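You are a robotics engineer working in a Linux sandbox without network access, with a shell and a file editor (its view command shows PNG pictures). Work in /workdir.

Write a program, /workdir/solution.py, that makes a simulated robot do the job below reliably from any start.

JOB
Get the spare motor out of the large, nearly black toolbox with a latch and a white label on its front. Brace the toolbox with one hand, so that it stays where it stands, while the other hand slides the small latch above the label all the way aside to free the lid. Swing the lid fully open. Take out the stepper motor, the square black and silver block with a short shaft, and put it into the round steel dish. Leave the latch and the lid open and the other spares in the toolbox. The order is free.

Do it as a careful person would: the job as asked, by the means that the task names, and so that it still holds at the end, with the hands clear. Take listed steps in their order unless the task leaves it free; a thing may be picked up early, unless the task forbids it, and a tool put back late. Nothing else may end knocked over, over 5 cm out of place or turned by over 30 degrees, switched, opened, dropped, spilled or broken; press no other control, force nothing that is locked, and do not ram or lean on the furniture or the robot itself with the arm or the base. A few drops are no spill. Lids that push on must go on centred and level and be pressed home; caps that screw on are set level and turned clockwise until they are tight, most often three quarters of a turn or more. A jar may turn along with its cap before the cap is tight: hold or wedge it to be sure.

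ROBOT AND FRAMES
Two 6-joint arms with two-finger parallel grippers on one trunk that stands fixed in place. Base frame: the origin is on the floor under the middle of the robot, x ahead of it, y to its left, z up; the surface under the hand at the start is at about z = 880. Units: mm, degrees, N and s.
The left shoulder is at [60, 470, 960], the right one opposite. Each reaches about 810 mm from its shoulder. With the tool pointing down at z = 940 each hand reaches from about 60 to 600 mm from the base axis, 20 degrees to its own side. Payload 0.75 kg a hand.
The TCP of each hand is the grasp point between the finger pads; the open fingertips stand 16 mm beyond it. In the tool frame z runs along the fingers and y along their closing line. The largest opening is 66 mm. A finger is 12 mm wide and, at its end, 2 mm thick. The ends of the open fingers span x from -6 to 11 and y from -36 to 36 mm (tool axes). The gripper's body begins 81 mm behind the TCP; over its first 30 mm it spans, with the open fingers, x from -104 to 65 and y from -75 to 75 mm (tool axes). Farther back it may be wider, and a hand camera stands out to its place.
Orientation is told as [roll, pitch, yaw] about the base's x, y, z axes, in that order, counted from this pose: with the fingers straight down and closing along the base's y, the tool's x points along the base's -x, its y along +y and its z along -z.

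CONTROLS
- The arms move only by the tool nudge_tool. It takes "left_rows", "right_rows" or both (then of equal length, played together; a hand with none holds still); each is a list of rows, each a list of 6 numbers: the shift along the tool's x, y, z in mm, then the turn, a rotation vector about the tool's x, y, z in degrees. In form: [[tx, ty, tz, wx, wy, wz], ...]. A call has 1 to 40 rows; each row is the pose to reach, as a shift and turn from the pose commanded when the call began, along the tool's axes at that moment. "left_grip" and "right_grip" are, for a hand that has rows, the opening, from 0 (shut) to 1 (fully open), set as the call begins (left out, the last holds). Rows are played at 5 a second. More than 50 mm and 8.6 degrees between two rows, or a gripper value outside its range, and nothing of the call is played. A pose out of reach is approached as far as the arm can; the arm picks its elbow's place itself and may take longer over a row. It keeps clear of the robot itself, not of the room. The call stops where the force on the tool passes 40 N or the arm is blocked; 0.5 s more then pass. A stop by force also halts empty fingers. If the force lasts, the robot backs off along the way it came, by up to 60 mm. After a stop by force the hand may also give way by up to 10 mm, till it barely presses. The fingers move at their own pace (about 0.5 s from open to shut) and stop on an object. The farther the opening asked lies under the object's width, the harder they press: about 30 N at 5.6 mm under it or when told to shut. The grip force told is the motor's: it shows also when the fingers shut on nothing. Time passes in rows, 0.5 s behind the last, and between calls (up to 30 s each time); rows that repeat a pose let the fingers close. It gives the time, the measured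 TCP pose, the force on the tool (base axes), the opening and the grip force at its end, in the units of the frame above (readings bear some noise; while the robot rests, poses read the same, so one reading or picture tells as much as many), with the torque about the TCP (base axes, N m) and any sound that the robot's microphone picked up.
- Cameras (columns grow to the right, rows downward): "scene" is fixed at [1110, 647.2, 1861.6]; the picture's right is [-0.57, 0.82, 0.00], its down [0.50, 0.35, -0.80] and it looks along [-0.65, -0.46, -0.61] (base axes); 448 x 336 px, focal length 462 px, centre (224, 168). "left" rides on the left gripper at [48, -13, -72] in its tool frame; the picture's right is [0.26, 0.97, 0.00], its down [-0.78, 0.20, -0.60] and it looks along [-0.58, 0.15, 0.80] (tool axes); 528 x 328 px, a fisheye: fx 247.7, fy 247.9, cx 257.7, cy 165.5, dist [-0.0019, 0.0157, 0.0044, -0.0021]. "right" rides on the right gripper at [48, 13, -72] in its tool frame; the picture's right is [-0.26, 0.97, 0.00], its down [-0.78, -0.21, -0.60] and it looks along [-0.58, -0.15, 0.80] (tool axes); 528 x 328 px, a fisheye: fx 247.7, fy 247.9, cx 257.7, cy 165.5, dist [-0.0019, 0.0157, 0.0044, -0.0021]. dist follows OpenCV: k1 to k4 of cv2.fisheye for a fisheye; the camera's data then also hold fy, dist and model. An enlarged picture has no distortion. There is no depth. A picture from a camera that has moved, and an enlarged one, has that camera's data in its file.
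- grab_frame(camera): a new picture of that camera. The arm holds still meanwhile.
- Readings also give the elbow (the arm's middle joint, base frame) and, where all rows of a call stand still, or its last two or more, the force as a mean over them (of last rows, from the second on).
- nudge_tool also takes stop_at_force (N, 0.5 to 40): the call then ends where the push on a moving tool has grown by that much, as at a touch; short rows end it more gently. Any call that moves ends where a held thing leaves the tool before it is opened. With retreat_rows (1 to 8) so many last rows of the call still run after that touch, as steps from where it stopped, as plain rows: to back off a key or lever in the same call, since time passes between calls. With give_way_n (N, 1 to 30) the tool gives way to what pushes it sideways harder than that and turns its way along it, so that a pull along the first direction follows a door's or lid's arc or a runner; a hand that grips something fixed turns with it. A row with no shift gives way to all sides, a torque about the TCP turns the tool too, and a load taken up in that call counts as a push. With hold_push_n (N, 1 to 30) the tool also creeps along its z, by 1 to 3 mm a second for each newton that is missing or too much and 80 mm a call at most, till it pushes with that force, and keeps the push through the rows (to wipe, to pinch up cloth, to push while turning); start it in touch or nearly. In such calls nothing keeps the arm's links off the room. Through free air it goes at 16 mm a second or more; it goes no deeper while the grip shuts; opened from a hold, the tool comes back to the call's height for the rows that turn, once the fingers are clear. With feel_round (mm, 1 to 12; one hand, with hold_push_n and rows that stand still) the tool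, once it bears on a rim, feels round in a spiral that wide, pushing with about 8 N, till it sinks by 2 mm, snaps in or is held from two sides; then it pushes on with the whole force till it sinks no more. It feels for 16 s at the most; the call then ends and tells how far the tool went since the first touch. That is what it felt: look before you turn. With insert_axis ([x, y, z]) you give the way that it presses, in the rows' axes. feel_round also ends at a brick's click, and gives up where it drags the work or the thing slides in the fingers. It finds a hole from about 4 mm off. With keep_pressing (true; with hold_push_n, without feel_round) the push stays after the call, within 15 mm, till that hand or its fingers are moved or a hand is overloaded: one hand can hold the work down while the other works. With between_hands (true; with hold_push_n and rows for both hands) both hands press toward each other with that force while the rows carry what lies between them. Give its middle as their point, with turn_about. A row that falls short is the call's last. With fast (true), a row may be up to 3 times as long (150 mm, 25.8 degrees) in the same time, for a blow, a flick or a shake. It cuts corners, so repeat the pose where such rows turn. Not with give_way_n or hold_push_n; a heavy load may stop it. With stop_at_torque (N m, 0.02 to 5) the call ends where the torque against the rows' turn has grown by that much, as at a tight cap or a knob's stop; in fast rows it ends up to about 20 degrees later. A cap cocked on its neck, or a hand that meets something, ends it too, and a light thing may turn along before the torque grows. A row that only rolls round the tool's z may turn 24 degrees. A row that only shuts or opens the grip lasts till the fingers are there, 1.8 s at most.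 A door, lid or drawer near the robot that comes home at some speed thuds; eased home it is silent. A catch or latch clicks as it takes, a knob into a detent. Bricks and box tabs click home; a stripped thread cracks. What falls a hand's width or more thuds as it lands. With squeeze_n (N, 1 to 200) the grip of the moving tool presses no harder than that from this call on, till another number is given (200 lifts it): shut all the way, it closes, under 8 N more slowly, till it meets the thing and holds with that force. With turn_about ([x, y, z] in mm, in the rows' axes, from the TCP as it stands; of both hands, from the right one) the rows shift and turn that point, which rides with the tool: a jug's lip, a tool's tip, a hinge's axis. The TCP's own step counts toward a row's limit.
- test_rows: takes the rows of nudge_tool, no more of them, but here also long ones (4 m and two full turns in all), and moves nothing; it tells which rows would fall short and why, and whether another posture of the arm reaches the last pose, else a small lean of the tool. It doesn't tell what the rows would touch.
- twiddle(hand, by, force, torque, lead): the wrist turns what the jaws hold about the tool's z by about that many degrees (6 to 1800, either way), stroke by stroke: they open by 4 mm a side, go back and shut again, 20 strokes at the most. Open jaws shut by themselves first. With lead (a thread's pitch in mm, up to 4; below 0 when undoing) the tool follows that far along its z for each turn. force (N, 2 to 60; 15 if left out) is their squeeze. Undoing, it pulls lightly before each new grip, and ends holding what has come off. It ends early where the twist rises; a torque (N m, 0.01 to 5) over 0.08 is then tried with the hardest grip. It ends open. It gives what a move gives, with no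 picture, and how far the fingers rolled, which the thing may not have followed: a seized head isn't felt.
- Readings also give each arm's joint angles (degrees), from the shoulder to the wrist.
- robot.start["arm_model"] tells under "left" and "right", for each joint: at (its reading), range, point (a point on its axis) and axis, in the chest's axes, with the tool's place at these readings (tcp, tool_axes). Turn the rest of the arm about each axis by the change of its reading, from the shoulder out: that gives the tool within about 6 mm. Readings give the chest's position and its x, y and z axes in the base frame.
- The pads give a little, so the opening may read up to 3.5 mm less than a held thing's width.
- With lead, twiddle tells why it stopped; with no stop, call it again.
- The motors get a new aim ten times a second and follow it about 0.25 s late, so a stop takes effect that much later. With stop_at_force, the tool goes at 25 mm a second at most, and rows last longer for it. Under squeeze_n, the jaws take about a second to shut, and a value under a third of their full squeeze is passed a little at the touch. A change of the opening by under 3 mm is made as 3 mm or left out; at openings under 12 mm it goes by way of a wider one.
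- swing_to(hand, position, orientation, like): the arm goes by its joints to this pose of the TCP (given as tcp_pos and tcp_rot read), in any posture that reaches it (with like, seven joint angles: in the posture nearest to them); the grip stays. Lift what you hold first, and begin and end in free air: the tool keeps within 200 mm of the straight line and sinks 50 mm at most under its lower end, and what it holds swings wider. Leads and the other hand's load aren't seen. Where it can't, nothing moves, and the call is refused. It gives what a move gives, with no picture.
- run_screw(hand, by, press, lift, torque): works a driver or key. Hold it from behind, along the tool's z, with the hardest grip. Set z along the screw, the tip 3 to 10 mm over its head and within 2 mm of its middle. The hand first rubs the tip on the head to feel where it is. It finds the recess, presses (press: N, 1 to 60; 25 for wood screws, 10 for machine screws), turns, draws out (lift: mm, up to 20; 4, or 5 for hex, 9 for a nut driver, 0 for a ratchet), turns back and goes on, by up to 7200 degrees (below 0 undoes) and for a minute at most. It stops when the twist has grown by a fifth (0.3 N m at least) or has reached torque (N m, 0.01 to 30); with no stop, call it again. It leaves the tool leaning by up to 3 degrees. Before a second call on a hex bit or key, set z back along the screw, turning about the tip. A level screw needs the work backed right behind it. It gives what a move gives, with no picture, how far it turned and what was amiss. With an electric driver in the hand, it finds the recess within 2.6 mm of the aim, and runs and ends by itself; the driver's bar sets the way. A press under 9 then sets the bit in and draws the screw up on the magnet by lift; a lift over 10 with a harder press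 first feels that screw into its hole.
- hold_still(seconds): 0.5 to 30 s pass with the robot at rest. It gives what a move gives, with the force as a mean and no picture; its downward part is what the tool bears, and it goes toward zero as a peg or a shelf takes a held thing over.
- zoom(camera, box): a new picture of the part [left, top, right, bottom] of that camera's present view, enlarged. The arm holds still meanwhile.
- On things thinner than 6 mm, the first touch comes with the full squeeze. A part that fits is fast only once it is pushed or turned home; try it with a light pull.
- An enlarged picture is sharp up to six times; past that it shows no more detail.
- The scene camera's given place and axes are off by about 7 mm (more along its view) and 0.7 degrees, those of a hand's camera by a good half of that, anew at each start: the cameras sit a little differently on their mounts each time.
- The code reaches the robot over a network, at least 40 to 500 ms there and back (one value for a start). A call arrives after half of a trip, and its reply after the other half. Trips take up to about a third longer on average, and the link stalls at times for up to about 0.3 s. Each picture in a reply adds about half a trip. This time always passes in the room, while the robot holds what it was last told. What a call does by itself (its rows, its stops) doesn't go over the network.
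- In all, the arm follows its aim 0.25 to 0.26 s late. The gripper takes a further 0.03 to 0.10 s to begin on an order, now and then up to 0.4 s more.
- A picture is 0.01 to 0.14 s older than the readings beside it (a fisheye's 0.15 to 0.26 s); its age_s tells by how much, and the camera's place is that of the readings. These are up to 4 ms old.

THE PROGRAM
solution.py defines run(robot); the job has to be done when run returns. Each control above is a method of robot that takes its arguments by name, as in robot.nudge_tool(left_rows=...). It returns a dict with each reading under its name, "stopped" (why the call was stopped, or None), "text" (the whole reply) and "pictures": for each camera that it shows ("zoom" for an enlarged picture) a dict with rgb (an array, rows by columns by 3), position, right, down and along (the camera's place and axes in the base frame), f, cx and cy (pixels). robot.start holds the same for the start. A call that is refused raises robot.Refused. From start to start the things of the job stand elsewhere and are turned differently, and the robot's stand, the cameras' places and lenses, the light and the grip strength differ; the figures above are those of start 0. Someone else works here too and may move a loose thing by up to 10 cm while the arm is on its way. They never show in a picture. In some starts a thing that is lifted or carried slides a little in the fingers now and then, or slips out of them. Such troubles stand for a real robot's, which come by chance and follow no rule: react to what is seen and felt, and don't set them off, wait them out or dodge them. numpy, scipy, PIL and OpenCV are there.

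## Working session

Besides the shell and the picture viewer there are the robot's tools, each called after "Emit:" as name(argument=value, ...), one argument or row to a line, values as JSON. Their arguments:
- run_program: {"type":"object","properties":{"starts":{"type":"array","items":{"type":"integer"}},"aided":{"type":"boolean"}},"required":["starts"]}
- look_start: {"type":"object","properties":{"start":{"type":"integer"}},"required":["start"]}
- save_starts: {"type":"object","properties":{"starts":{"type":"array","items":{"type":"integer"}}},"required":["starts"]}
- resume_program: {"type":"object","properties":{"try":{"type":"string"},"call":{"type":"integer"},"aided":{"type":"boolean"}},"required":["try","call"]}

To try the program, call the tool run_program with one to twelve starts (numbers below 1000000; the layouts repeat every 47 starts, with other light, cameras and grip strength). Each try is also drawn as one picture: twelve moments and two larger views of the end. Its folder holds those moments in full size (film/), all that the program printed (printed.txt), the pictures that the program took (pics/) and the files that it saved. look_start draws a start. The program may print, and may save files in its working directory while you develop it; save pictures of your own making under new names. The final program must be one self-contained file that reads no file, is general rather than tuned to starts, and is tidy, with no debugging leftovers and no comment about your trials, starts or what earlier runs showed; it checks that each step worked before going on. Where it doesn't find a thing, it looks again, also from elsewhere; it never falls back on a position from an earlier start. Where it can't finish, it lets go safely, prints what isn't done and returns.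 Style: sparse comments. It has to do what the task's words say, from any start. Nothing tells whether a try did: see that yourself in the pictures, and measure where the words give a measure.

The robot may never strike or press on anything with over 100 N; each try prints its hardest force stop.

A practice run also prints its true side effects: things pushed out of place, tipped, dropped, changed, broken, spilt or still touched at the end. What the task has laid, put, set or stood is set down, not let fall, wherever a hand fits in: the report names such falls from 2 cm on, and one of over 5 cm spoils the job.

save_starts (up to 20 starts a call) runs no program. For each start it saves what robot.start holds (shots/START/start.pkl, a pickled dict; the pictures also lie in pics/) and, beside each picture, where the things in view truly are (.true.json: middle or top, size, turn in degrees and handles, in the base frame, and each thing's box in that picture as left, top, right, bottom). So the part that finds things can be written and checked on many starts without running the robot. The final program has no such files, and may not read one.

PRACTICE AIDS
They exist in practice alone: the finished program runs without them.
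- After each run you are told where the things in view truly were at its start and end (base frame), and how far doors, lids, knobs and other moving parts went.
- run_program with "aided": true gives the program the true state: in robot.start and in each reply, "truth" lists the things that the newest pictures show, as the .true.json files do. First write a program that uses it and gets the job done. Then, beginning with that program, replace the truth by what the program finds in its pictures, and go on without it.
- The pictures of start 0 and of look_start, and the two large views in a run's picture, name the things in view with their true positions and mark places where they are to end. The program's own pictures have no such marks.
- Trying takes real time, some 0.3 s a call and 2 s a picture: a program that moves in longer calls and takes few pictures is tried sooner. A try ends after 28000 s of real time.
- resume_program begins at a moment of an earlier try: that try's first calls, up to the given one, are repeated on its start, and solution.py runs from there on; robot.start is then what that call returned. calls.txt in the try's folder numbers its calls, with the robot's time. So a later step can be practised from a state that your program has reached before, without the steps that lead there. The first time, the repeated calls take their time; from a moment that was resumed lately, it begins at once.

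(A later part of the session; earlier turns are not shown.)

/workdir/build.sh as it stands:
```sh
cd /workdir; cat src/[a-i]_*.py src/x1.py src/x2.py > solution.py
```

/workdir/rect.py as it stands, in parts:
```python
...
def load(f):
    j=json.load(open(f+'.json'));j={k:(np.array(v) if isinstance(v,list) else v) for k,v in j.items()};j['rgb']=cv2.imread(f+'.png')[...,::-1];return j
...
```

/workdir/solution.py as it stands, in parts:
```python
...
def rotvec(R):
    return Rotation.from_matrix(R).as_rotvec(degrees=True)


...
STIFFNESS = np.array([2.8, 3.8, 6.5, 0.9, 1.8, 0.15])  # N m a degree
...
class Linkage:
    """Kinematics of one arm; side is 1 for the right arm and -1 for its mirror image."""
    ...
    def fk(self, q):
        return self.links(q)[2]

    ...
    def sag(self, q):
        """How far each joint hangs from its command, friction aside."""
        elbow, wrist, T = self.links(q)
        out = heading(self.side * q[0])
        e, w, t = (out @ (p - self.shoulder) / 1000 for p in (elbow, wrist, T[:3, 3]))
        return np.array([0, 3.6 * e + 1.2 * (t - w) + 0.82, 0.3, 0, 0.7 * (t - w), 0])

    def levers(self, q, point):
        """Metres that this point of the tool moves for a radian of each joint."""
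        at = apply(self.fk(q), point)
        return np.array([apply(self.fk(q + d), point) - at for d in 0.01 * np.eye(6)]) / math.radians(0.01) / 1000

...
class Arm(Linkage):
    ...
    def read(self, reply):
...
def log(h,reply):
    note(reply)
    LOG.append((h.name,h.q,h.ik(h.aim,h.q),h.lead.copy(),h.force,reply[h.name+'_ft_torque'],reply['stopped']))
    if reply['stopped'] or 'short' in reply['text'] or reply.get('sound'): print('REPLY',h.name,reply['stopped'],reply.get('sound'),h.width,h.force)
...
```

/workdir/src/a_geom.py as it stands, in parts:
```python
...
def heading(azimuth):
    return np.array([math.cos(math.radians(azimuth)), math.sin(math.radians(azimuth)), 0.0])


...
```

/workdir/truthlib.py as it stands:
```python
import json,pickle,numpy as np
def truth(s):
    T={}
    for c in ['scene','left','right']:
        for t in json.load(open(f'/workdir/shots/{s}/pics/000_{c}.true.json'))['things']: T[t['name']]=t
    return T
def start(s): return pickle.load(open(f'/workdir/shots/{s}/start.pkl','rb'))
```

```bash
cd /workdir && sed -n '/== latch/,$p' runs/048_start508/out.txt | head -120 | cut -c1-130
```

```text
== latch
latch right (36, 25, 0) brace [-69.  36. -90.] [ 50 -22 105]
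  anchor right [-0.8  7.4  5.8] [ 2.1 -0.5  2.6] 9 3
  outline 0.78
  anchor left [-24.2  13.5  25.9] [ 0.3 -0.2  0.3] 38 0
  brace [-73.  36. -90.] [  0 -22 105]
  anchor right [-0.8 -4.7 -5.1] [-0.8  1.   0.4] 5 3
   bear 28 43 [ 9.1 -5.3 27.3] [-0.8  0.9 -2. ] T 2 -3 0 L0.0
  anchor right [-0.7  2.8  0.5] [-0.1 -0.1  0.9] 8 4
  offset -0.5 T 2 -3 0 L0.0
== latched
  latch start [ -8.2 -75.3  85.4] -0.6 0.35
   latch -6.7 -74.9 85.7 F0.1 r22 brace -0.2 0.3 -0.3 c3.0 p28 r28 T 2 -3 0 L0.0
   latch -4.9 -74.8 85.6 F0.1 r23 brace -0.2 0.3 -0.3 c3.0 p28 r29 T 2 -3 0 L0.0
   latch -3.8 -74.9 84.1 F0.5 r27 brace -0.2 0.3 -0.3 c3.0 p28 r28 T 2 -3 0 L0.0
   latch -3.3 -74.9 84.2 F2.3 r29 brace -0.1 0.3 -0.4 c3.0 p28 r27 T 2 -3 0 L0.0
   latch -2.0 -74.5 84.3 F2.8 r13 brace 0.3 0.6 -0.3 c3.0 p28 r29 T 2 -3 0 L0.1
   latch -1.8 -74.6 84.1 F3.7 r23 brace 0.5 0.7 -0.3 c3.0 p28 r29 T 2 -3 0 L0.1
   latch -1.7 -74.6 84.2 F4.6 r29 brace 0.6 0.7 -0.4 c3.0 p28 r28 T 2 -3 0 L0.1
   latch -1.5 -74.7 84.1 F6.1 r33 brace 0.8 0.8 -0.4 c3.0 p28 r28 T 2 -2 0 L0.2
   latch -0.4 -74.5 84.5 F6.8 r34 brace 1.8 1.0 -0.5 c3.0 p28 r28 T 3 -3 0 L0.2
   latch 0.1 -74.2 84.5 F7.2 r33 brace 2.1 1.1 -0.5 c3.0 p28 r27 T 3 -3 0 L0.2
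   latch 0.4 -74.3 84.2 F8.6 r35 brace 2.4 1.2 -0.5 c3.0 p28 r27 T 3 -2 0 L0.3
   latch 1.8 -74.2 84.5 F8.1 r35 brace 3.4 1.8 -0.6 c3.0 p28 r28 T 3 -2 1 L0.3
   latch 3.1 -73.7 84.6 F7.6 r35 brace 4.4 1.9 -0.5 c3.0 p28 r28 T 5 -2 1 L0.3
   latch 4.2 -73.5 84.8 F8.9 r36 brace 5.0 2.2 -0.6 c3.0 p28 r27 T 6 -2 1 L0.4
   latch 5.2 -73.5 85.1 F10.7 r37 brace 6.1 2.5 -0.5 c3.0 p28 r27 T 6 -1 1 L0.4
   latch 5.9 -72.9 84.9 F12.1 r29 brace 5.5 3.5 -0.5 c9.1 p28 r29 T 7 -2 2 L0.6
   latch 7.0 -73.1 85.0 F12.7 r38 brace 5.3 3.4 -0.4 c9.1 p28 r28 T 7 -2 2 L1.2
  anchor right [-7.6 -4.8  0.3] [-0.  -0.3 -2.1] 11 2
  offset 0.5 T 6 -1 2 L1.3
== latched
  latch start [ -6.3 -73.9  85.2] -0.2 0.36
   latch -4.3 -73.3 85.0 F0.1 r17 brace 4.2 3.2 -0.3 c3.0 p28 r28 T 6 -1 2 L1.3
   latch -3.5 -73.5 85.0 F0.1 r23 brace 4.2 3.2 -0.3 c3.0 p28 r28 T 6 -1 2 L1.3
   latch -2.4 -73.2 84.6 F0.1 r24 brace 4.1 3.1 -0.3 c3.0 p28 r28 T 6 -1 2 L1.3
   latch -1.2 -73.4 83.8 F0.1 r26 brace 4.2 3.2 -0.3 c3.0 p28 r27 T 6 -1 2 L1.3
   latch -0.7 -73.6 83.8 F0.4 r31 brace 4.3 3.2 -0.3 c3.0 p28 r28 T 6 -1 2 L1.3
   latch -0.4 -73.5 84.1 F0.9 r28 brace 4.4 3.2 -0.4 c3.0 p28 r28 T 6 -1 2 L1.3
   latch -0.3 -73.6 84.1 F2.0 r24 brace 4.4 3.2 -0.4 c3.0 p28 r27 T 6 -1 2 L1.4
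   latch 0.3 -73.7 84.0 F2.8 r37 brace 4.7 3.3 -0.4 c3.0 p28 r27 T 6 -1 2 L1.4
   latch 0.4 -73.5 84.0 F4.0 r35 brace 4.8 3.4 -0.5 c3.0 p28 r28 T 6 -1 2 L1.4
   latch 0.6 -73.6 84.1 F4.9 r32 brace 4.8 3.4 -0.5 c3.0 p28 r27 T 6 -1 2 L1.5
   latch 0.7 -73.6 84.2 F6.0 r33 brace 4.8 3.4 -0.5 c3.0 p28 r28 T 6 -1 2 L1.5
   latch 0.9 -73.5 84.3 F7.8 r30 brace 4.7 3.6 -0.6 c3.0 p28 r28 T 6 -1 2 L1.6
   latch 2.0 -73.3 84.5 F8.0 r38 brace 5.9 3.8 -0.6 c3.0 p28 r28 T 8 -1 2 L1.6
  anchor right [-2.  -2.6 -0.8] [ 0.1  0.3 -0.3] 13 2
  offset 1.0 T 8 -1 2 L1.6
== latched
  latch start [ -6.4 -74.7  84.3] 0.3 0.36
   latch -4.9 -74.2 84.1 F0.1 r25 brace 5.3 3.6 -0.3 c3.0 p28 r28 T 8 -1 2 L1.6
   latch -3.5 -74.2 84.5 F0.1 r23 brace 5.3 3.6 -0.3 c3.0 p28 r28 T 8 -1 2 L1.6
   latch -3.3 -74.0 84.4 F0.1 r23 brace 5.3 3.6 -0.3 c3.0 p28 r27 T 8 -1 2 L1.6
   latch -2.7 -74.2 84.4 F0.1 r26 brace 5.3 3.6 -0.3 c3.0 p28 r28 T 8 -1 2 L1.6
   latch -2.5 -74.3 83.6 F0.3 r25 brace 5.3 3.6 -0.3 c3.0 p28 r27 T 8 -1 2 L1.7
   latch -2.1 -74.3 84.4 F0.4 r10 brace 5.4 3.7 -0.3 c3.0 p28 r28 T 8 -1 2 L1.7
   latch -1.9 -74.3 84.4 F0.1 r23 brace 5.4 3.7 -0.4 c3.0 p28 r27 T 8 -1 2 L1.7
   latch -2.0 -74.2 84.5 F0.8 r29 brace 5.5 3.8 -0.4 c3.0 p28 r28 T 8 -1 2 L1.7
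   latch -1.4 -74.1 84.7 F0.6 r30 brace 5.5 3.8 -0.4 c3.0 p28 r27 T 8 -1 2 L1.7
   latch -1.2 -74.1 84.7 F0.8 r29 brace 5.6 3.8 -0.4 c3.0 p28 r27 T 8 -1 2 L1.7
   latch -0.9 -74.2 84.7 F0.7 r34 brace 5.8 3.8 -0.5 c3.0 p28 r28 T 8 -1 2 L1.8
   latch -0.8 -74.2 84.7 F1.2 r31 brace 5.8 3.8 -0.5 c3.0 p28 r28 T 8 -1 2 L1.8
   latch -0.9 -74.5 84.6 F1.7 r34 brace 5.8 3.8 -0.5 c3.0 p28 r28 T 8 -1 2 L1.8
   latch -0.5 -74.5 84.7 F2.0 r38 brace 6.0 3.9 -0.5 c3.0 p28 r28 T 8 -1 2 L1.9
  anchor right [-0.3 -0.1 -0.4] [-0.1  0.1 -0.1] 13 2
  offset 2.5 T 8 -1 2 L1.9
== latched
  latch start [ -5.4 -74.5  84.7] 0.7 0.36
   latch -3.7 -74.3 85.0 F0.1 r24 brace 5.5 3.8 -0.3 c3.0 p28 r28 T 8 -1 2 L1.9
   latch -1.9 -74.3 84.3 F0.1 r28 brace 5.5 3.8 -0.3 c3.0 p28 r28 T 8 -1 2 L1.9
   latch -1.2 -74.2 84.3 F0.1 r33 brace 5.8 3.8 -0.4 c3.0 p28 r27 T 8 -1 2 L1.9
   latch -0.5 -74.1 84.4 F0.1 r33 brace 6.1 4.0 -0.4 c3.0 p28 r27 T 8 -1 2 L2.0
   latch 0.9 -74.2 84.1 F0.1 r37 brace 7.0 4.2 -0.4 c3.0 p28 r28 T 9 -1 2 L2.0
   latch 1.4 -74.0 84.2 F0.1 r37 brace 7.5 4.3 -0.4 c3.0 p28 r27 T 9 -1 3 L2.1
   latch 2.2 -73.7 84.5 F0.1 r39 brace 7.9 4.5 -0.3 c3.0 p28 r28 T 9 -1 3 L2.1
  anchor right [-2.7 -1.8 -1. ] [ 0.1  0.  -0.8] 16 2
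  offset 2.75 T 9 -1 3 L2.1
== latched
  latch start [ -6.2 -74.2  84.8] -0.4 0.37
   latch -5.5 -74.2 84.9 F0.1 r17 brace 7.2 4.2 -0.1 c3.0 p28 r28 T 9 -1 3 L2.1
   latch -5.0 -74.2 85.5 F0.1 r6 brace 7.2 4.2 -0.1 c3.0 p28 r28 T 9 -1 3 L2.1
   latch -4.9 -74.0 85.4 F0.1 r6 brace 7.2 4.3 -0.1 c3.0 p28 r28 T 9 -1 3 L2.2
   latch -4.6 -73.9 85.4 F0.1 r7 brace 7.2 4.3 -0.1 c3.0 p28 r28 T 9 -1 3 L2.2
   latch -4.7 -74.0 85.3 F0.1 r20 brace 7.2 4.3 -0.1 c3.0 p28 r30 T 9 -1 3 L2.2
   latch -4.6 -73.9 85.3 F0.1 r18 brace 7.2 4.3 -0.1 c3.0 p28 r27 T 9 -1 3 L2.2
   latch -4.1 -73.9 84.9 F0.1 r24 brace 7.2 4.3 -0.1 c3.0 p28 r27 T 9 -1 3 L2.2
   latch -3.8 -73.8 84.9 F0.1 r22 brace 7.1 4.0 -0.2 c3.0 p28 r28 T 9 -1 3 L2.2
   latch -3.2 -73.8 84.6 F0.1 r24 brace 7.1 4.1 -0.2 c3.0 p28 r28 T 9 -1 3 L2.2
   latch -2.2 -74.2 82.8 F0.1 r21 brace 7.1 4.1 -0.2 c3.0 p28 r27 T 9 -1 3 L2.2
   latch -2.0 -74.2 82.6 F0.1 r28 brace 7.2 4.1 -0.2 c3.0 p28 r28 T 9 -1 3 L2.2
   latch -1.8 -74.2 82.6 F0.1 r29 brace 7.3 4.1 -0.2 c3.0 p28 r28 T 9 -1 3 L2.2
   latch -1.6 -73.8 82.6 F0.3 r31 brace 7.3 4.1 -0.2 c3.0 p28 r28 T 9 -1 3 L2.2
   latch -1.5 -73.7 82.6 F0.1 r29 brace 7.2 4.1 -0.3 c3.0 p28 r28 T 9 -1 3 L2.2
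   latch -1.4 -73.7 82.6 F0.7 r32 brace 7.3 4.2 -0.3 c3.0 p28 r29 T 9 -1 3 L2.2
   latch -1.3 -73.7 82.6 F1.4 r17 brace 7.3 4.2 -0.3 c3.0 p28 r29 T 9 -1 3 L2.3
   latch -0.9 -73.9 82.8 F1.8 r13 brace 7.4 4.2 -0.3 c3.0 p28 r28 T 9 -1 3 L2.3
   latch -0.9 -73.9 82.8 F2.4 r18 brace 7.4 4.2 -0.3 c3.0 p28 r28 T 9 -1 3 L2.3
   latch -0.7 -74.0 82.9 F3.3 r34 brace 7.4 4.3 -0.3 c3.0 p28 r28 T 9 -1 3 L2.3
   latch -0.4 -74.1 82.9 F4.8 r38 brace 7.5 4.2 -0.4 c3.0 p28 r28 T 9 -1 3 L2.4
  anchor right [0.1 0.3 1.4] [-0.2 -0.   0.1] 16 1
  offset 1.75 T 9 -1 3 L2.4
== latched
  latch start [ -5.9 -73.9  83. ] -0.3 0.37
   latch -3.5 -74.0 83.9 F0.1 r24 brace 6.9 4.1 -0.2 c3.0 p28 r27 T 9 -1 3 L2.4
   latch -1.7 -74.0 82.7 F0.1 r28 brace 6.9 4.1 -0.2 c3.0 p28 r28 T 9 -1 3 L2.4
   latch -1.2 -74.1 82.9 F0.1 r32 brace 7.1 4.1 -0.3 c3.0 p28 r26 T 9 -1 3 L2.4
   latch -0.6 -74.0 82.7 F0.2 r35 brace 7.3 4.1 -0.3 c3.0 p28 r28 T 9 -1 3 L2.4
   latch -0.8 -73.9 82.7 F1.4 r34 brace 7.3 4.1 -0.3 c3.0 p28 r27 T 9 -1 3 L2.5
   latch -0.4 -73.8 82.9 F1.9 r14 brace 7.2 4.1 -0.3 c3.0 p28 r27 T 9 -1 3 L2.5
   latch 0.0 -74.1 82.9 F1.9 r38 brace 7.6 4.3 -0.3 c3.0 p28 r28 T 9 -1 3 L2.6
  anchor right [-0.1 -0.5 -0.3] [ 0.1  0.1 -0. ] 16 2
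  offset 2.25 T 9 -1 3 L2.6
== latched
REPLY left stopped in row 3 (left hand): the force on the tool passed its limit at 40 N (the readings are from after the stop); th
Setback: the latch is not all the way aside
== survey
  sight right [0.81] [131] ([584.0, 29.0, 915.0], 31)
  sight left [0.95] [148] ([591.0, 44.0, 876.0], 32)
  label 0.6 2 lid 0
  dish right 0.84 [322. 127. 893.]
```

```bash
cd /workdir && sed -n '/== latch/,$p' runs/049_start508/out.txt | head -90 | cut -c1-150; sed -n '/== latch/,$p' runs/049_start509/out.txt | head -50 | cut -c1-150
```

```text
== latch
latch right (36, 25, 0) brace [-69.  36. -90.] [ 50 -22 105]
  anchor right [-0.6  7.1  5.9] [ 2.2 -0.5  2.7] 9 3
  outline 0.78
  anchor left [-23.7  13.4  26. ] [ 0.3 -0.1  0.4] 38 0
  brace [-73.  36. -90.] [  0 -22 105]
  anchor right [-0.7 -4.  -5. ] [-0.7  1.   0.3] 6 3
   bear 28 44 [ 9.2 -3.9 27.5] [-0.5  1.1 -1.8] T 2 -3 0 L0.0
  anchor right [-1.2  3.   0.2] [-0.3 -0.3  1. ] 9 4
  offset 0.25 T 2 -3 0 L0.0
== latched
  latch start [ -7.2 -73.4  88.2] -0.6 0.43
   latch -5.6 -73.5 87.8 F0.1 r23 e58.0 brace -0.2 0.2 -0.4 c3.0 p28 r31 T 2 -3 0 L0.0
   latch -3.2 -73.1 89.2 F0.1 r15 e58.0 brace -0.3 0.2 -0.4 c3.0 p28 r30 T 2 -3 0 L0.0
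   latch -1.5 -73.5 87.8 F0.1 r22 e58.0 brace -0.3 0.2 -0.4 c3.0 p28 r30 T 2 -3 0 L0.0
   latch -0.3 -73.4 87.7 F2.0 r19 e57.6 brace -0.0 0.3 -0.4 c3.0 p28 r29 T 2 -3 0 L0.0
   latch 0.2 -73.4 87.7 F3.7 r22 e57.7 brace 0.2 0.4 -0.5 c3.0 p28 r30 T 2 -3 0 L0.0
   latch 1.3 -73.1 87.8 F5.0 r14 e57.7 brace 0.8 0.6 -0.5 c3.0 p28 r34 T 2 -4 0 L0.1
   latch 1.5 -73.1 87.7 F7.2 r32 e57.8 brace 1.1 0.8 -0.5 c3.0 p28 r33 T 3 -3 0 L0.1
   latch 1.8 -73.3 87.6 F9.5 r37 e57.8 brace 1.4 0.9 -0.5 c3.0 p28 r33 T 3 -3 0 L0.2
  anchor right [-1.3 -0.9 -0.2] [ 0.1 -0.1 -0.6] 9 4
  offset -0.25 T 3 -3 0 L0.2
== latched
  latch start [ -8.  -73.2  84.8] -0.7 0.44
   latch -7.6 -72.4 84.0 F2.1 r16 e56.9 brace 1.0 1.1 -0.2 c3.0 p28 r29 T 3 -3 0 L0.2
   latch -5.7 -72.7 84.4 F1.6 r17 e57.0 brace 1.0 1.0 -0.2 c3.0 p28 r28 T 3 -3 0 L0.2
   latch -4.3 -72.7 84.0 F2.0 r12 e57.0 brace 1.0 1.0 -0.2 c3.0 p28 r28 T 3 -3 0 L0.2
   latch -2.4 -72.9 85.2 F1.4 r4 e57.0 brace 1.0 1.0 -0.2 c3.0 p28 r29 T 3 -3 0 L0.2
   latch -0.4 -73.2 86.4 F0.3 r5 e57.1 brace 0.9 1.0 -0.2 c3.0 p28 r29 T 3 -3 0 L0.2
   latch 0.7 -72.9 85.2 F1.0 r9 e57.2 brace 1.2 1.1 -0.3 c3.0 p28 r29 T 3 -3 0 L0.2
   latch 1.1 -73.1 85.2 F2.8 r9 e57.3 brace 1.3 1.1 -0.4 c3.0 p28 r28 T 3 -3 0 L0.3
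   latch 2.2 -72.9 85.1 F3.0 r13 e57.4 brace 2.2 1.7 -0.4 c3.0 p28 r27 T 3 -3 0 L0.3
   latch 2.1 -72.9 84.7 F4.9 r28 e57.7 brace 2.3 1.6 -0.5 c3.0 p28 r28 T 3 -3 0 L0.3
   latch 2.9 -72.8 85.0 F6.6 r12 e57.5 brace 2.9 1.8 -0.4 c3.0 p28 r29 T 3 -2 0 L0.4
   latch 2.8 -72.8 85.1 F9.2 r21 e57.7 brace 2.8 1.7 -0.3 c3.0 p28 r29 T 4 -2 0 L0.4
   latch 4.4 -72.5 85.1 F9.6 r12 e57.7 brace 4.2 2.4 -0.2 c3.0 p28 r29 T 5 -2 1 L0.5
   latch 5.0 -72.2 85.1 F11.8 r13 e57.7 brace 4.7 2.5 -0.2 c3.0 p28 r29 T 6 -2 1 L0.5
   latch 6.2 -72.4 85.0 F12.7 r16 e57.8 brace 5.7 2.6 -0.3 c3.0 p28 r27 T 6 -1 1 L0.5
REPLY left stopped in row 2 (left hand): the force on the tool passed its limit at 40 N (the readings are from after the stop); the commanded pose is 
REPLY left stopped in row 2 (left hand): the force on the tool passed its limit at 40 N (the readings are from after the stop); the commanded pose is 
   bear 25 46 [ 21.8 -14.5  24.5] [-2.4  1.1 -1.6] T 8 -1 2 L0.9
  anchor right [-8.9 -6.8  0.5] [-0.  -0.1 -2.2] 14 2
  offset 0.25 T 8 -1 2 L0.9
== latched
  latch start [ -8.  -72.2  87.3] -0.1 0.43
   latch -6.3 -72.0 88.6 F0.1 r21 e50.2 brace -0.2 0.5 -0.5 c3.0 p25 r26 T 8 -1 2 L0.9
   latch -3.6 -71.7 90.8 F0.1 r5 e50.0 brace -0.2 0.5 -0.5 c3.0 p25 r26 T 8 -1 2 L0.9
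   latch -2.5 -71.6 89.5 F0.5 r28 e49.8 brace -0.2 0.5 -0.5 c3.0 p25 r25 T 8 -1 2 L0.9
   latch -0.2 -72.2 89.6 F0.1 r14 e49.4 brace -0.3 0.6 -0.5 c3.0 p25 r25 T 8 -1 2 L0.9
   latch 0.0 -72.0 88.8 F1.7 r29 e49.6 brace -0.2 0.7 -0.5 c3.0 p25 r25 T 8 -1 2 L0.9
   latch 0.8 -71.8 89.1 F3.2 r6 e49.3 brace -0.1 0.8 -0.5 c3.0 p25 r24 T 8 -0 2 L0.9
   latch 1.3 -71.9 88.9 F4.6 r37 e49.3 brace 0.4 0.9 -0.3 c3.0 p25 r24 T 8 -0 2 L1.0
  anchor right [ 0.1 -1.6 -0.9] [-0.1  0.2 -0.1] 14 2
  offset 0.25 T 8 -0 2 L1.0
== latched
  latch start [ -8.5 -72.5  83.6] 0.4 0.44
   latch -6.1 -72.6 85.9 F0.1 r20 e50.1 brace -0.4 1.1 0.0 c3.0 p25 r22 T 7 0 2 L1.0
   latch -4.3 -72.7 85.6 F0.1 r11 e50.0 brace -0.5 1.2 0.0 c3.0 p25 r21 T 7 0 2 L1.0
   latch -2.6 -72.3 84.9 F0.1 r5 e49.9 brace -0.5 1.2 0.0 c3.0 p25 r23 T 7 0 2 L1.0
   latch -1.3 -72.4 83.6 F0.1 r16 e50.0 brace -0.5 1.2 0.0 c3.0 p25 r22 T 7 0 2 L1.0
   latch -0.1 -72.3 83.4 F0.1 r7 e49.8 brace -0.3 1.2 0.0 c3.0 p25 r21 T 7 0 2 L1.0
   latch 0.0 -72.3 83.3 F1.4 r23 e49.9 brace -0.3 1.3 -0.1 c3.0 p25 r21 T 7 0 2 L1.0
   latch 0.2 -72.3 83.3 F2.6 r26 e49.9 brace -0.3 1.3 0.0 c3.0 p25 r19 T 7 0 2 L1.0
   latch 1.3 -72.3 83.6 F2.5 r10 e49.8 brace 0.2 1.6 0.0 c3.0 p25 r18 T 8 -0 3 L1.1
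   latch 1.8 -72.2 83.5 F2.9 r11 e50.1 brace 0.7 1.7 0.0 c3.0 p25 r18 T 9 1 3 L1.1
   latch 1.9 -72.2 83.5 F3.7 r32 e50.2 brace 1.2 1.8 -0.3 c3.0 p25 r20 T 9 1 3 L1.1
   latch 2.7 -72.0 83.7 F4.4 r9 e50.1 brace 1.8 2.1 -0.3 c3.0 p25 r20 T 9 1 3 L1.2
   latch 3.4 -71.8 83.5 F5.1 r8 e50.2 brace 2.3 2.4 -0.2 c3.0 p25 r19 T 10 1 3 L1.2
   latch 4.2 -72.1 83.6 F5.2 r16 e50.1 brace 2.7 2.6 -0.2 c3.0 p25 r20 T 10 1 3 L1.2
   latch 4.3 -72.0 83.6 F6.6 r20 e50.1 brace 2.8 2.6 -0.2 c3.0 p25 r20 T 10 1 3 L1.3
   latch 5.5 -71.5 83.8 F6.5 r4 e50.1 brace 3.9 2.8 -0.2 c3.0 p25 r20 T 11 2 4 L1.3
   latch 6.1 -71.4 83.8 F7.8 r9 e50.3 brace 4.3 2.9 -0.2 c3.0 p25 r20 T 11 2 4 L1.3
   latch 7.0 -71.3 83.9 F8.7 r19 e50.3 brace 4.9 3.3 -0.2 c3.0 p25 r20 T 11 2 4 L1.4
   latch 7.4 -71.1 83.8 F9.7 r33 e50.3 brace 5.3 3.4 -0.2 c3.0 p25 r19 T 11 2 4 L1.4
   latch 8.6 -71.3 83.9 F9.8 r39 e50.0 brace 6.1 3.7 -0.4 c3.0 p25 r20 T 13 2 5 L1.4
  anchor right [-9.9 -6.  -1.1] [-0.   0.2 -2.4] 25 2
  offset 0.75 T 13 2 5 L1.4
== latched
  latch start [-10.7 -70.8  75. ] 3.7 0.44
   latch -10.4 -70.9 75.8 F0.1 r14 e45.2 brace 6.4 3.2 2.3 c3.0 p25 r1 T 13 2 5 L1.4
   latch -10.5 -70.7 76.2 F0.1 r13 e45.0 brace 6.4 3.2 2.3 c3.0 p25 r2 T 13 2 5 L1.4
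   latch -10.3 -70.6 76.4 F0.1 r13 e45.1 brace 6.4 3.2 2.3 c3.0 p25 r1 T 13 2 5 L1.4
   latch -10.2 -70.5 76.7 F0.1 r16 e45.1 brace 6.4 3.2 2.3 c3.0 p25 r2 T 13 2 5 L1.4
   latch -10.4 -70.8 77.1 F0.1 r17 e45.0 brace 6.4 3.2 2.3 c3.0 p25 r1 T 13 2 5 L1.4
   latch -10.3 -70.7 77.4 F0.1 r16 e45.1 brace 6.4 3.2 2.3 c3.0 p25 r0 T 13 2 5 L1.4
   latch -10.3 -70.5 77.8 F0.1 r17 e45.1 brace 6.4 3.2 2.3 c3.0 p25 r0 T 13 2 5 L1.4
   latch -10.2 -70.4 78.1 F0.1 r15 e45.0 brace 6.5 3.3 2.3 c3.0 p25 r1 T 13 2 5 L1.4
   latch -10.4 -70.5 78.7 F0.1 r6 e45.2 brace 6.5 3.3 2.3 c3.0 p25 r1 T 13 2 5 L1.4
   latch -10.4 -70.7 79.2 F0.1 r7 e45.1 brace 6.5 3.3 2.3 c3.0 p25 r2 T 13 2 5 L1.4
   latch -10.3 -71.0 79.6 F0.1 r8 e45.0 brace 6.5 3.3 2.3 c3.0 p25 r1 T 13 2 5 L1.4
== latch
latch left (71, 37, 0) brace [-119.   58.    0.] [ 50 -32 105]
  anchor left [-4.2 -8.  -9.8] [ 1.6  0.3 -2.5] 13 3
  outline 0.65
  anchor right [ 2.6 -8.5  1.7] [ 2.5 -1.1  0.2] 9 3
  brace [-120.   58.    0.] [ 50 -22 105]
  anchor left [ 0.5 -0.5  0.7] [ 0.1 -0.1 -0.3] 13 3
REPLY right stopped in row 2 (right hand): the force on the tool passed its limit at 40 N (the readings are from after the stop); the commanded pose i
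   bear 26 57 [-0.2  3.8 15.1] [-0.  -0.1 -0.1] T 0 0 0 L0.0
  anchor left [-0.1 -0.2  0. ] [ 0.1 -0.1  0.2] 13 3
  offset 0.0 T 0 0 0 L0.0
== latched
  latch start [ -8.6 -76.3  84.5] 0.2 1.34
   latch -10.3 -76.0 83.7 F3.3 r8 e92.7 brace 0.3 1.1 -0.0 c3.0 p26 r17 T -0 1 0 L0.0
   latch -9.7 -75.9 83.1 F5.2 r7 e92.7 brace 0.3 1.2 -0.0 c3.0 p26 r17 T -0 1 0 L0.0
   latch -4.2 -75.6 83.9 F4.4 r12 e92.8 brace 0.2 1.5 -0.2 c3.0 p26 r18 T -0 1 0 L0.0
   latch -2.8 -75.3 85.8 F5.8 r17 e92.8 brace 0.2 1.6 -0.2 c3.0 p26 r18 T -0 1 0 L0.0
   latch -1.5 -75.4 85.0 F7.7 r15 e93.0 brace 0.5 1.7 -0.2 c3.0 p26 r19 T -0 1 0 L0.0
   latch -1.3 -75.4 84.6 F10.2 r8 e93.1 brace 0.7 1.8 -0.1 c3.0 p26 r18 T -0 1 0 L0.1
   latch -1.2 -75.3 84.7 F12.5 r26 e93.1 brace 0.9 1.9 -0.0 c3.0 p26 r17 T -0 2 0 L0.1
   latch -0.4 -75.6 84.8 F14.4 r24 e93.0 brace 1.4 1.6 -0.2 c3.0 p26 r19 T 1 1 0 L0.1
   latch 1.0 -75.6 84.9 F15.8 r20 e93.1 brace 2.4 1.9 0.2 c3.0 p26 r19 T 2 1 0 L0.2
   latch 5.0 -76.3 84.6 F16.6 r12 e93.2 brace 3.5 1.5 -0.1 c3.0 p26 r20 T 3 1 1 L2.7
   latch 8.0 -76.6 82.7 F17.0 r25 e93.2 brace 3.8 1.4 0.1 c9.1 p26 r21 T 3 0 1 L5.1
   latch 9.4 -76.6 82.7 F18.3 r23 e93.3 brace 3.7 1.5 0.0 c9.1 p26 r22 T 3 0 1 L5.6
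   latch 15.4 -76.4 83.3 F17.5 r23 e93.3 brace 3.7 1.5 0.0 c9.1 p26 r21 T 3 0 1 L11.5
   latch 17.7 -76.1 84.9 F18.8 r29 e93.3 brace 3.7 1.7 0.0 c9.1 p26 r21 T 3 0 1 L13.8
   latch 21.7 -75.7 85.3 F18.8 r27 e93.3 brace 3.6 1.7 0.0 c9.1 p26 r21 T 3 0 1 L17.6
   latch 25.6 -75.8 83.0 F18.9 r20 e93.6 brace 3.6 1.8 0.0 c9.1 p26 r22 T 3 0 1 L21.5
   latch 30.1 -75.7 83.1 F18.5 r25 e93.6 brace 3.5 1.8 0.0 c9.1 p26 r22 T 3 0 1 L25.8
   latch 31.1 -75.6 82.9 F20.4 r33 e93.6 brace 3.5 1.9 0.1 c9.1 p26 r23 T 4 0 2 L26.0
  anchor left [ 9.2 -1.5  0.2] [-0.   0.  -2.5] 14 5
  offset 26.0 T 4 0 2 L26.0
== latched
Not done: the lid is not fully open; the motor is not in the dish
```

```bash
cd /workdir && cat offl.py
```

```text
import sys,time
exec(open('/workdir/solution.py').read())
from truthlib import *
class R: pass
DEBUG=False
def job(s,cls=None):
    r=R();r.start=start(s);j=(cls or Opener)(r);T=truth(s);c=T['spares case']
    j.box=flat_pose(*c['centre'][:2],c['yaw']);j.dish=flat_pose(*T['steel parts dish']['centre'][:2],0);return j
ORDER=sorted(range(47),key=lambda s:wrap(truth(s)['spares case']['yaw']+90))
if __name__=='__main__':
  for s in map(int,sys.argv[1:]) if sys.argv[1:] else ORDER:
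    j=job(s);t=time.time();o='%2d '%s
    try:
        h,Rl,Rb,sp=j.plan_latch();b=h.partner;o+='%s%s e%.0f|%s%s e%.0f %.0fs'%(h.name[0],describe(Rl)[:2],h.effort(j.latch_poses(Rl)),tuple(int(round(v)) for v in Rb),sp[:2].astype(int),b.effort(j.brace_poses(Rb,sp)),time.time()-t)
    except Failed as e: o+=str(e)
    print(o.replace(', ',' '),end=' ;; ',flush=True)
```

```bash
cd /workdir && sh build.sh && cat > t70.py <<'EOF'
exec(open('/workdir/solution.py').read())
import pickle,sys
f,name,a,b=sys.argv[1],sys.argv[2],int(sys.argv[3]),int(sys.argv[4])
L=[l for l in pickle.load(open('runs/%s/log.pkl'%f,'rb')) if l[0]==name]
K=Linkage(1 if name=='right' else -1)
def tau(q,F,M):
    lev=K.levers(q,np.zeros(3));R=K.fk(q)[:3,:3]
    ax=np.array([rotvec(K.fk(q+d)[:3,:3]@R.T)/0.01 for d in 0.01*np.eye(6)])
    return lev@F+ax@np.array(M)
np.set_printoptions(formatter={'float':lambda v:'%5.2f'%v})
last=L[0][1]
for i,(n,q,c,lead,F,M,st) in enumerate(L):
    if a<=i<b: print(i,'dq',(q-last)[:5],'spring',((c-q+K.sag(q))*STIFFNESS)[:5],'read',tau(q,F,M)[:5],'ld',lead[1:3],'r%.0f'%np.linalg.norm(F),'S' if st else '')
    last=q
EOF
python3 t70.py 049_start508 right 4 45
```

```text
4 dq [ 1.47  0.16 -0.28 -0.54 -1.20] spring [ 0.28  6.27  6.20  0.54 -0.61] read [-1.05 -3.12 -3.02  0.87 -1.01] ld [ 1.00  0.76] r8 
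5 dq [ 0.14  0.32  0.16  0.16 -1.06] spring [ 0.23  6.31  1.06  1.02 -0.79] read [ 2.59  0.29  4.38 -0.77  4.19] ld [ 1.00  0.00] r23 
6 dq [ 0.09  0.37 -0.33  0.96 -1.53] spring [ 0.31  5.48  4.23  0.99 -0.83] read [ 1.10 -1.01  1.86 -0.34  2.41] ld [ 1.00  0.00] r14 
7 dq [ 0.10  0.24 -0.29  0.24 -0.81] spring [ 0.40  5.33  3.98  1.19 -1.23] read [ 2.76  0.40  4.68 -0.84  4.34] ld [ 1.00  0.00] r25 
8 dq [ 0.61  0.12 -0.31  0.45 -1.20] spring [ 0.39  5.59  4.12  0.94 -1.30] read [ 1.48 -0.19  2.83 -0.46  2.89] ld [ 1.00  0.00] r17 
9 dq [ 0.18 -0.03  0.10 -0.26 -0.82] spring [ 0.30  6.58  1.36  0.75 -0.58] read [ 2.60 -0.15  3.98 -0.46  3.80] ld [ 1.00  0.00] r23 
10 dq [ 0.11  0.05 -0.02  0.54 -0.77] spring [ 0.18  6.58  2.14  1.05 -0.36] read [ 2.04 -1.12  2.03 -0.25  2.69] ld [ 1.00  0.00] r15 
11 dq [ 0.03  0.23 -0.01  0.27 -0.55] spring [ 0.33  6.29  2.08  1.19 -0.76] read [ 1.71 -0.14  3.79 -0.72  3.63] ld [ 1.00  0.00] r22 
12 dq [-0.00  0.24 -0.34  0.13 -0.03] spring [ 0.53  5.81  4.21  1.37 -1.74] read [ 0.02 -1.70  2.32 -0.58  3.02] ld [ 1.00  0.00] r19 
13 dq [ 0.03 -0.01  0.11  0.15 -0.29] spring [ 0.30  6.66  0.95  1.25 -1.62] read [ 1.03 -2.54  2.23 -0.49  3.49] ld [ 1.00  0.00] r22 
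14 dq [ 0.06  0.07 -0.04  0.17 -0.32] spring [ 0.05  6.35  1.68  1.32 -1.86] read [ 0.68 -2.85  0.60 -0.16  2.33] ld [ 1.00  0.00] r14 
15 dq [ 0.00  0.01  0.08  0.20 -0.14] spring [ 0.03  6.62  0.66  1.33 -2.36] read [ 2.50 -1.13  4.90 -0.96  5.27] ld [ 1.00  0.00] r32 
16 dq [ 0.01  0.02 -0.02 -0.04 -0.09] spring [-0.16  6.48  0.94  1.54 -2.86] read [ 2.32 -0.65  6.08 -1.06  5.94] ld [ 1.00  0.00] r37 
17 dq [ 0.01  0.08 -0.22 -0.28  0.26] spring [-0.28  5.78  2.56  0.94 -0.69] read [ 3.04 -0.51  4.59 -0.57  4.13] ld [ 1.00  0.00] r29 
18 dq [-0.02  0.13 -0.37 -0.32  0.35] spring [-0.20  5.62  4.07  0.97 -0.39] read [ 3.93  0.01  4.93 -0.56  4.34] ld [ 1.00  0.00] r30 
19 dq [-1.39 -7.51 17.21 19.16 -11.22] spring [-0.49 -1.83  3.83  0.93  1.07] read [-2.02  3.26 -2.54  0.30 -2.96] ld [-1.00  1.00] r23 
20 dq [-2.98 -0.68 -0.88 -2.71  3.78] spring [-0.32 -3.43  3.65  0.96  0.36] read [ 1.20  4.95  3.95 -0.85  0.41] ld [-1.00 -1.00] r9 
21 dq [ 1.72  6.83 -15.59 -18.06 16.39] spring [ 0.22  5.93  1.70  0.45  0.85] read [ 3.36  1.11  5.26 -0.79  4.32] ld [ 1.00 -1.00] r27 
22 dq [ 1.12  0.34 -0.73 -1.28 -0.72] spring [ 0.25  4.92  6.04  0.92 -1.52] read [ 2.98  1.22  5.48 -0.76  4.90] ld [ 1.00 -1.00] r27 
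23 dq [ 0.13  0.08 -0.11  0.65 -1.19] spring [ 0.27  5.79  6.30  0.99 -1.02] read [ 0.55 -2.05  0.42 -0.03  1.63] ld [ 1.00 -0.00] r10 
24 dq [ 0.03  0.45 -0.09  0.19 -0.67] spring [ 0.54  5.49  6.15  1.23 -1.84] read [ 1.90 -0.73  2.38 -0.38  2.92] ld [ 1.00  0.00] r16 
25 dq [ 0.20  0.03  0.01  1.16 -1.96] spring [ 0.54  6.23  5.50  0.83 -0.89] read [ 0.27 -2.11 -0.78  0.21  0.62] ld [ 1.00  0.00] r4 
26 dq [ 0.65  0.46 -0.14  0.00 -1.02] spring [ 0.75  5.47  6.48  0.51 -1.23] read [ 0.47 -2.00  0.04  0.21  1.29] ld [ 1.00  0.00] r8 
27 dq [ 0.18  0.00  0.02 -0.40 -0.33] spring [ 0.65  5.35  5.39  0.96 -1.50] read [ 0.77 -0.54  2.42 -0.34  2.64] ld [ 0.86  0.00] r16 
28 dq [ 0.10 -0.01  0.12  0.15 -0.79] spring [ 0.22  5.84  4.38  1.14 -0.71] read [ 1.70 -0.79  2.38 -0.30  2.70] ld [ 0.94  0.00] r17 
29 dq [ 0.04  0.12  0.02  0.35 -0.49] spring [ 0.38  5.87  5.10  1.18 -1.10] read [ 1.09 -1.37  1.28 -0.21  2.08] ld [ 1.00  0.00] r12 
30 dq [ 0.02  0.03  0.01  0.49 -0.57] spring [ 0.45  6.04  5.15  1.00 -1.04] read [-0.13 -2.43 -1.62  0.32 -0.01] ld [ 1.00  0.00] r4 
31 dq [ 0.06 -0.01  0.06  0.42 -0.73] spring [ 0.53  6.50  4.89  0.90 -0.75] read [-0.45 -2.85 -1.96  0.36 -0.15] ld [ 1.00  0.00] r5 
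32 dq [ 0.01  0.19  0.12  0.72 -0.40] spring [ 0.84  6.15  4.68  0.61 -1.19] read [-2.12 -4.41 -3.46  0.56 -0.80] ld [ 1.00  0.00] r9 
33 dq [ 0.01 -0.03  0.12  0.13 -0.26] spring [ 0.88  6.33  4.58  0.68 -1.72] read [-2.25 -5.15 -2.97  0.66  0.01] ld [ 1.00  0.00] r9 
34 dq [ 0.04  0.06  0.10  0.45 -0.44] spring [ 0.67  6.01  4.40  0.46 -1.68] read [-3.78 -5.67 -4.61  0.76 -1.29] ld [ 1.00  0.00] r13 
35 dq [ 0.05 -0.11  0.25 -0.07 -0.24] spring [ 0.66  6.54  3.41  0.77 -2.15] read [ 0.64 -2.39  3.26 -0.44  4.15] ld [ 1.00  0.00] r28 
36 dq [ 0.08  0.06 -0.19 -0.27 -0.17] spring [ 0.31  5.90  5.96  1.36 -2.50] read [-0.64 -4.35 -0.94  0.25  1.56] ld [ 1.00  0.00] r12 
37 dq [ 0.03 -0.13  0.25  0.17 -0.24] spring [ 0.11  6.86  2.77  1.31 -2.48] read [ 0.47 -0.53  3.27 -0.68  3.33] ld [ 1.00  0.00] r21 
38 dq [ 0.08  0.12 -0.04  0.32 -0.49] spring [-0.31  6.02  4.22  1.28 -2.43] read [-0.08 -3.01 -0.03 -0.07  1.59] ld [ 1.00  0.00] r12 
39 dq [ 0.07  0.02  0.08  0.24 -0.34] spring [-0.36  6.37  3.40  1.33 -2.75] read [ 0.47 -3.22  0.13 -0.09  2.10] ld [ 1.00  0.00] r13 
40 dq [ 0.01  0.07  0.08  0.46 -0.42] spring [-0.50  6.15  3.00  1.18 -2.89] read [ 0.93 -3.23  0.70 -0.20  2.60] ld [ 1.00  0.00] r16 
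41 dq [ 0.15  0.07  0.13  0.60 -0.95] spring [-0.85  6.05  2.55  0.96 -2.17] read [-0.78 -4.36 -2.62  0.40  0.27] ld [ 1.00  0.00] r7 
42 dq [-1.90 -6.90 13.44 14.47 -6.41] spring [-0.46  1.44  3.58  0.04  0.76] read [-2.07  2.52 -3.17  0.48 -3.20] ld [-1.00  1.00] r25 
43 dq [-3.09 -1.89  1.72 -0.53  3.01] spring [-0.06  1.23  4.21 -0.56  0.77] read [-2.14  2.78 -2.72  0.57 -3.13] ld [-1.00  1.00] r23 
44 dq [ 1.54  9.85 -20.49 -18.45 18.95] spring [ 0.71 12.69 -10.72 -0.79  1.85] read [ 3.44  1.04  5.12 -0.75  4.65] ld [ 1.00 -1.00] r28 
```

```bash
cd /workdir && cat > t71.py <<'EOF'
exec(open('t70.py').read().split('last=L')[0])
for i,(n,q,c,lead,F,M,st) in enumerate(L):
    if a<=i<b:
        lev=K.levers(q,np.zeros(3));out=heading(K.side*q[0])
        print(i,'q',q[:5],'cmd',c[:5],'F(out,tan,z) %5.1f %5.1f %5.1f'%(F@out,F@np.cross(Z,out),F[2]),'M',np.array(M),'S' if st else '')
print(K.levers(L[a][1],np.zeros(3))@np.c_[out,np.cross(Z,out),Z])
EOF
python3 t71.py 049_start508 right 4 42
```

```text
4 q [25.65 42.05 58.67 53.14 51.20] cmd [25.75 41.87 59.33 53.75 50.79] F(out,tan,z)   6.6  -0.8   5.3 M [ 0.09  0.30  0.31] 
5 q [25.79 42.36 58.83 53.30 50.14] cmd [25.87 42.19 58.69 54.43 49.63] F(out,tan,z) -23.0  -1.0  -0.3 M [-0.14  0.24  0.39] 
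6 q [25.88 42.73 58.50 54.26 48.61] cmd [25.99 42.33 58.85 55.36 48.07] F(out,tan,z) -13.4  -1.4   1.8 M [-0.17  0.25  0.36] 
7 q [25.98 42.97 58.21 54.51 47.80] cmd [26.12 42.52 58.52 55.83 47.04] F(out,tan,z) -24.8  -0.9  -0.6 M [-0.14  0.21  0.37] 
8 q [26.59 43.10 57.89 54.96 46.60] cmd [26.73 42.71 58.23 56.00 45.79] F(out,tan,z) -16.5  -1.3   0.3 M [-0.04  0.22  0.39] 
9 q [26.76 43.07 57.99 54.70 45.78] cmd [26.87 42.94 57.90 55.53 45.37] F(out,tan,z) -23.2  -0.4   0.0 M [ 0.05  0.18  0.16] 
10 q [26.87 43.12 57.97 55.24 45.01] cmd [26.93 42.99 58.00 56.41 44.72] F(out,tan,z) -15.2  -0.1   1.8 M [-0.16  0.24  0.37] 
11 q [26.90 43.34 57.96 55.51 44.46] cmd [27.02 43.13 57.98 56.83 43.95] F(out,tan,z) -21.9  -1.9   0.2 M [-0.13  0.23  0.44] 
12 q [26.90 43.58 57.62 55.64 44.42] cmd [27.09 43.24 57.97 57.16 43.37] F(out,tan,z) -18.7  -4.2   2.9 M [-0.24  0.41  0.66] 
13 q [26.94 43.57 57.74 55.79 44.13] cmd [27.04 43.45 57.58 57.18 43.14] F(out,tan,z) -21.3  -3.2   4.1 M [-0.28  0.38  0.73] 
14 q [27.00 43.64 57.70 55.97 43.80] cmd [27.02 43.44 57.65 57.44 42.68] F(out,tan,z) -12.9  -2.4   4.7 M [-0.26  0.39  0.81] 
15 q [27.00 43.65 57.78 56.17 43.66] cmd [27.01 43.52 57.58 57.65 42.26] F(out,tan,z) -31.9  -2.9   1.7 M [-0.22  0.34  0.81] 
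16 q [27.01 43.67 57.75 56.13 43.57] cmd [26.95 43.50 57.60 57.84 41.89] F(out,tan,z) -37.1  -4.0   0.9 M [-0.06  0.42  0.76] 
17 q [27.02 43.76 57.53 55.85 43.84] cmd [26.92 43.40 57.62 56.90 43.37] F(out,tan,z) -29.2  -0.1  -0.1 M [ 0.16 -0.17 -0.23] 
18 q [27.00 43.89 57.16 55.53 44.19] cmd [26.93 43.49 57.49 56.60 43.89] F(out,tan,z) -29.5   1.2  -0.9 M [ 0.15 -0.19 -0.27] 
19 q [25.62 36.38 74.37 74.68 32.97] cmd [25.44 34.08 74.66 75.72 33.46] F(out,tan,z)  23.0   1.2  -4.7 M [-0.20 -0.23 -0.38] 
20 q [22.64 35.70 73.49 71.97 36.75] cmd [22.52 33.00 73.75 73.03 36.86] F(out,tan,z)  -3.8   1.8  -8.0 M [ 0.01 -0.14 -0.40] 
21 q [24.36 42.53 57.90 53.91 53.15] cmd [24.44 42.26 57.86 54.41 53.55] F(out,tan,z) -26.4   0.3  -2.5 M [ 0.14 -0.14 -0.27] 
22 q [25.48 42.87 57.16 52.63 52.42] cmd [25.57 42.33 57.79 53.65 51.51] F(out,tan,z) -26.4  -1.0  -1.9 M [ 0.07  0.34  0.32] 
23 q [25.61 42.95 57.05 53.28 51.23] cmd [25.71 42.63 57.72 54.38 50.59] F(out,tan,z)  -9.1  -1.4   3.4 M [-0.18  0.22  0.33] 
24 q [25.64 43.40 56.96 53.47 50.57] cmd [25.84 42.99 57.61 54.84 49.47] F(out,tan,z) -15.7  -0.7   1.3 M [-0.17  0.22  0.37] 
25 q [25.84 43.43 56.98 54.64 48.61] cmd [26.04 43.22 57.52 55.56 48.03] F(out,tan,z)  -2.4  -0.6   3.6 M [-0.17  0.25  0.38] 
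26 q [26.50 43.89 56.84 54.64 47.58] cmd [26.76 43.47 57.53 55.21 46.82] F(out,tan,z)  -6.9  -1.1   3.3 M [ 0.02  0.29  0.38] 
27 q [26.68 43.89 56.86 54.24 47.26] cmd [26.91 43.43 57.39 55.30 46.34] F(out,tan,z) -15.5  -2.2   1.0 M [ 0.01  0.30  0.35] 
28 q [26.77 43.88 56.98 54.39 46.46] cmd [26.85 43.55 57.35 55.66 45.98] F(out,tan,z) -16.5  -0.7   1.2 M [-0.05  0.15  0.19] 
29 q [26.81 44.00 57.00 54.74 45.98] cmd [26.95 43.67 57.49 56.05 45.28] F(out,tan,z) -11.9  -1.0   2.3 M [-0.17  0.21  0.37] 
30 q [26.83 44.03 57.01 55.23 45.40] cmd [26.99 43.75 57.50 56.34 44.74] F(out,tan,z)   1.3  -0.5   4.1 M [-0.19  0.24  0.38] 
31 q [26.90 44.01 57.07 55.66 44.67] cmd [27.09 43.85 57.52 56.66 44.16] F(out,tan,z)   1.6  -0.9   4.7 M [-0.18  0.22  0.38] 
32 q [26.91 44.20 57.19 56.38 44.26] cmd [27.21 43.94 57.61 57.05 43.52] F(out,tan,z)   5.0  -3.2   7.2 M [-0.17  0.33  0.61] 
33 q [26.92 44.17 57.31 56.51 44.01] cmd [27.24 43.96 57.72 57.27 42.96] F(out,tan,z)  -0.7  -4.6   8.2 M [ 0.06  0.44  0.77] 
34 q [26.97 44.23 57.41 56.96 43.57] cmd [27.21 43.93 57.79 57.47 42.54] F(out,tan,z)   7.3  -5.6   9.2 M [-0.08  0.46  0.82] 
35 q [27.02 44.12 57.66 56.89 43.33] cmd [27.25 43.96 57.88 57.74 42.04] F(out,tan,z) -27.2  -4.7   3.7 M [ 0.10  0.44  0.70] 
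36 q [27.09 44.18 57.46 56.62 43.15] cmd [27.20 43.85 58.08 58.13 41.67] F(out,tan,z)  -9.5  -3.8   7.0 M [-0.08  0.47  0.84] 
37 q [27.12 44.06 57.71 56.79 42.91] cmd [27.16 43.98 57.84 58.24 41.44] F(out,tan,z) -20.3  -3.8   1.1 M [-0.10  0.41  0.71] 
38 q [27.20 44.18 57.67 57.11 42.42] cmd [27.09 43.88 58.02 58.54 40.98] F(out,tan,z) -10.4  -2.7   4.7 M [-0.14  0.22  0.59] 
39 q [27.27 44.20 57.75 57.35 42.08] cmd [27.14 43.99 57.97 58.83 40.46] F(out,tan,z) -11.7  -2.5   5.3 M [-0.25  0.40  0.87] 
40 q [27.28 44.27 57.83 57.82 41.66] cmd [27.10 44.00 57.99 59.12 39.96] F(out,tan,z) -15.1  -2.4   5.2 M [-0.25  0.36  0.89] 
41 q [27.44 44.34 57.96 58.41 40.70] cmd [27.13 44.04 58.05 59.48 39.41] F(out,tan,z)   0.2  -2.5   7.0 M [-0.19  0.35  0.91] 
[[-0.10  0.65  0.00]
 [ 0.01 -0.00 -0.65]
 [-0.17  0.01 -0.40]
 [ 0.03  0.09  0.12]
 [-0.16  0.11 -0.04]
 [ 0.00  0.00  0.00]]
```

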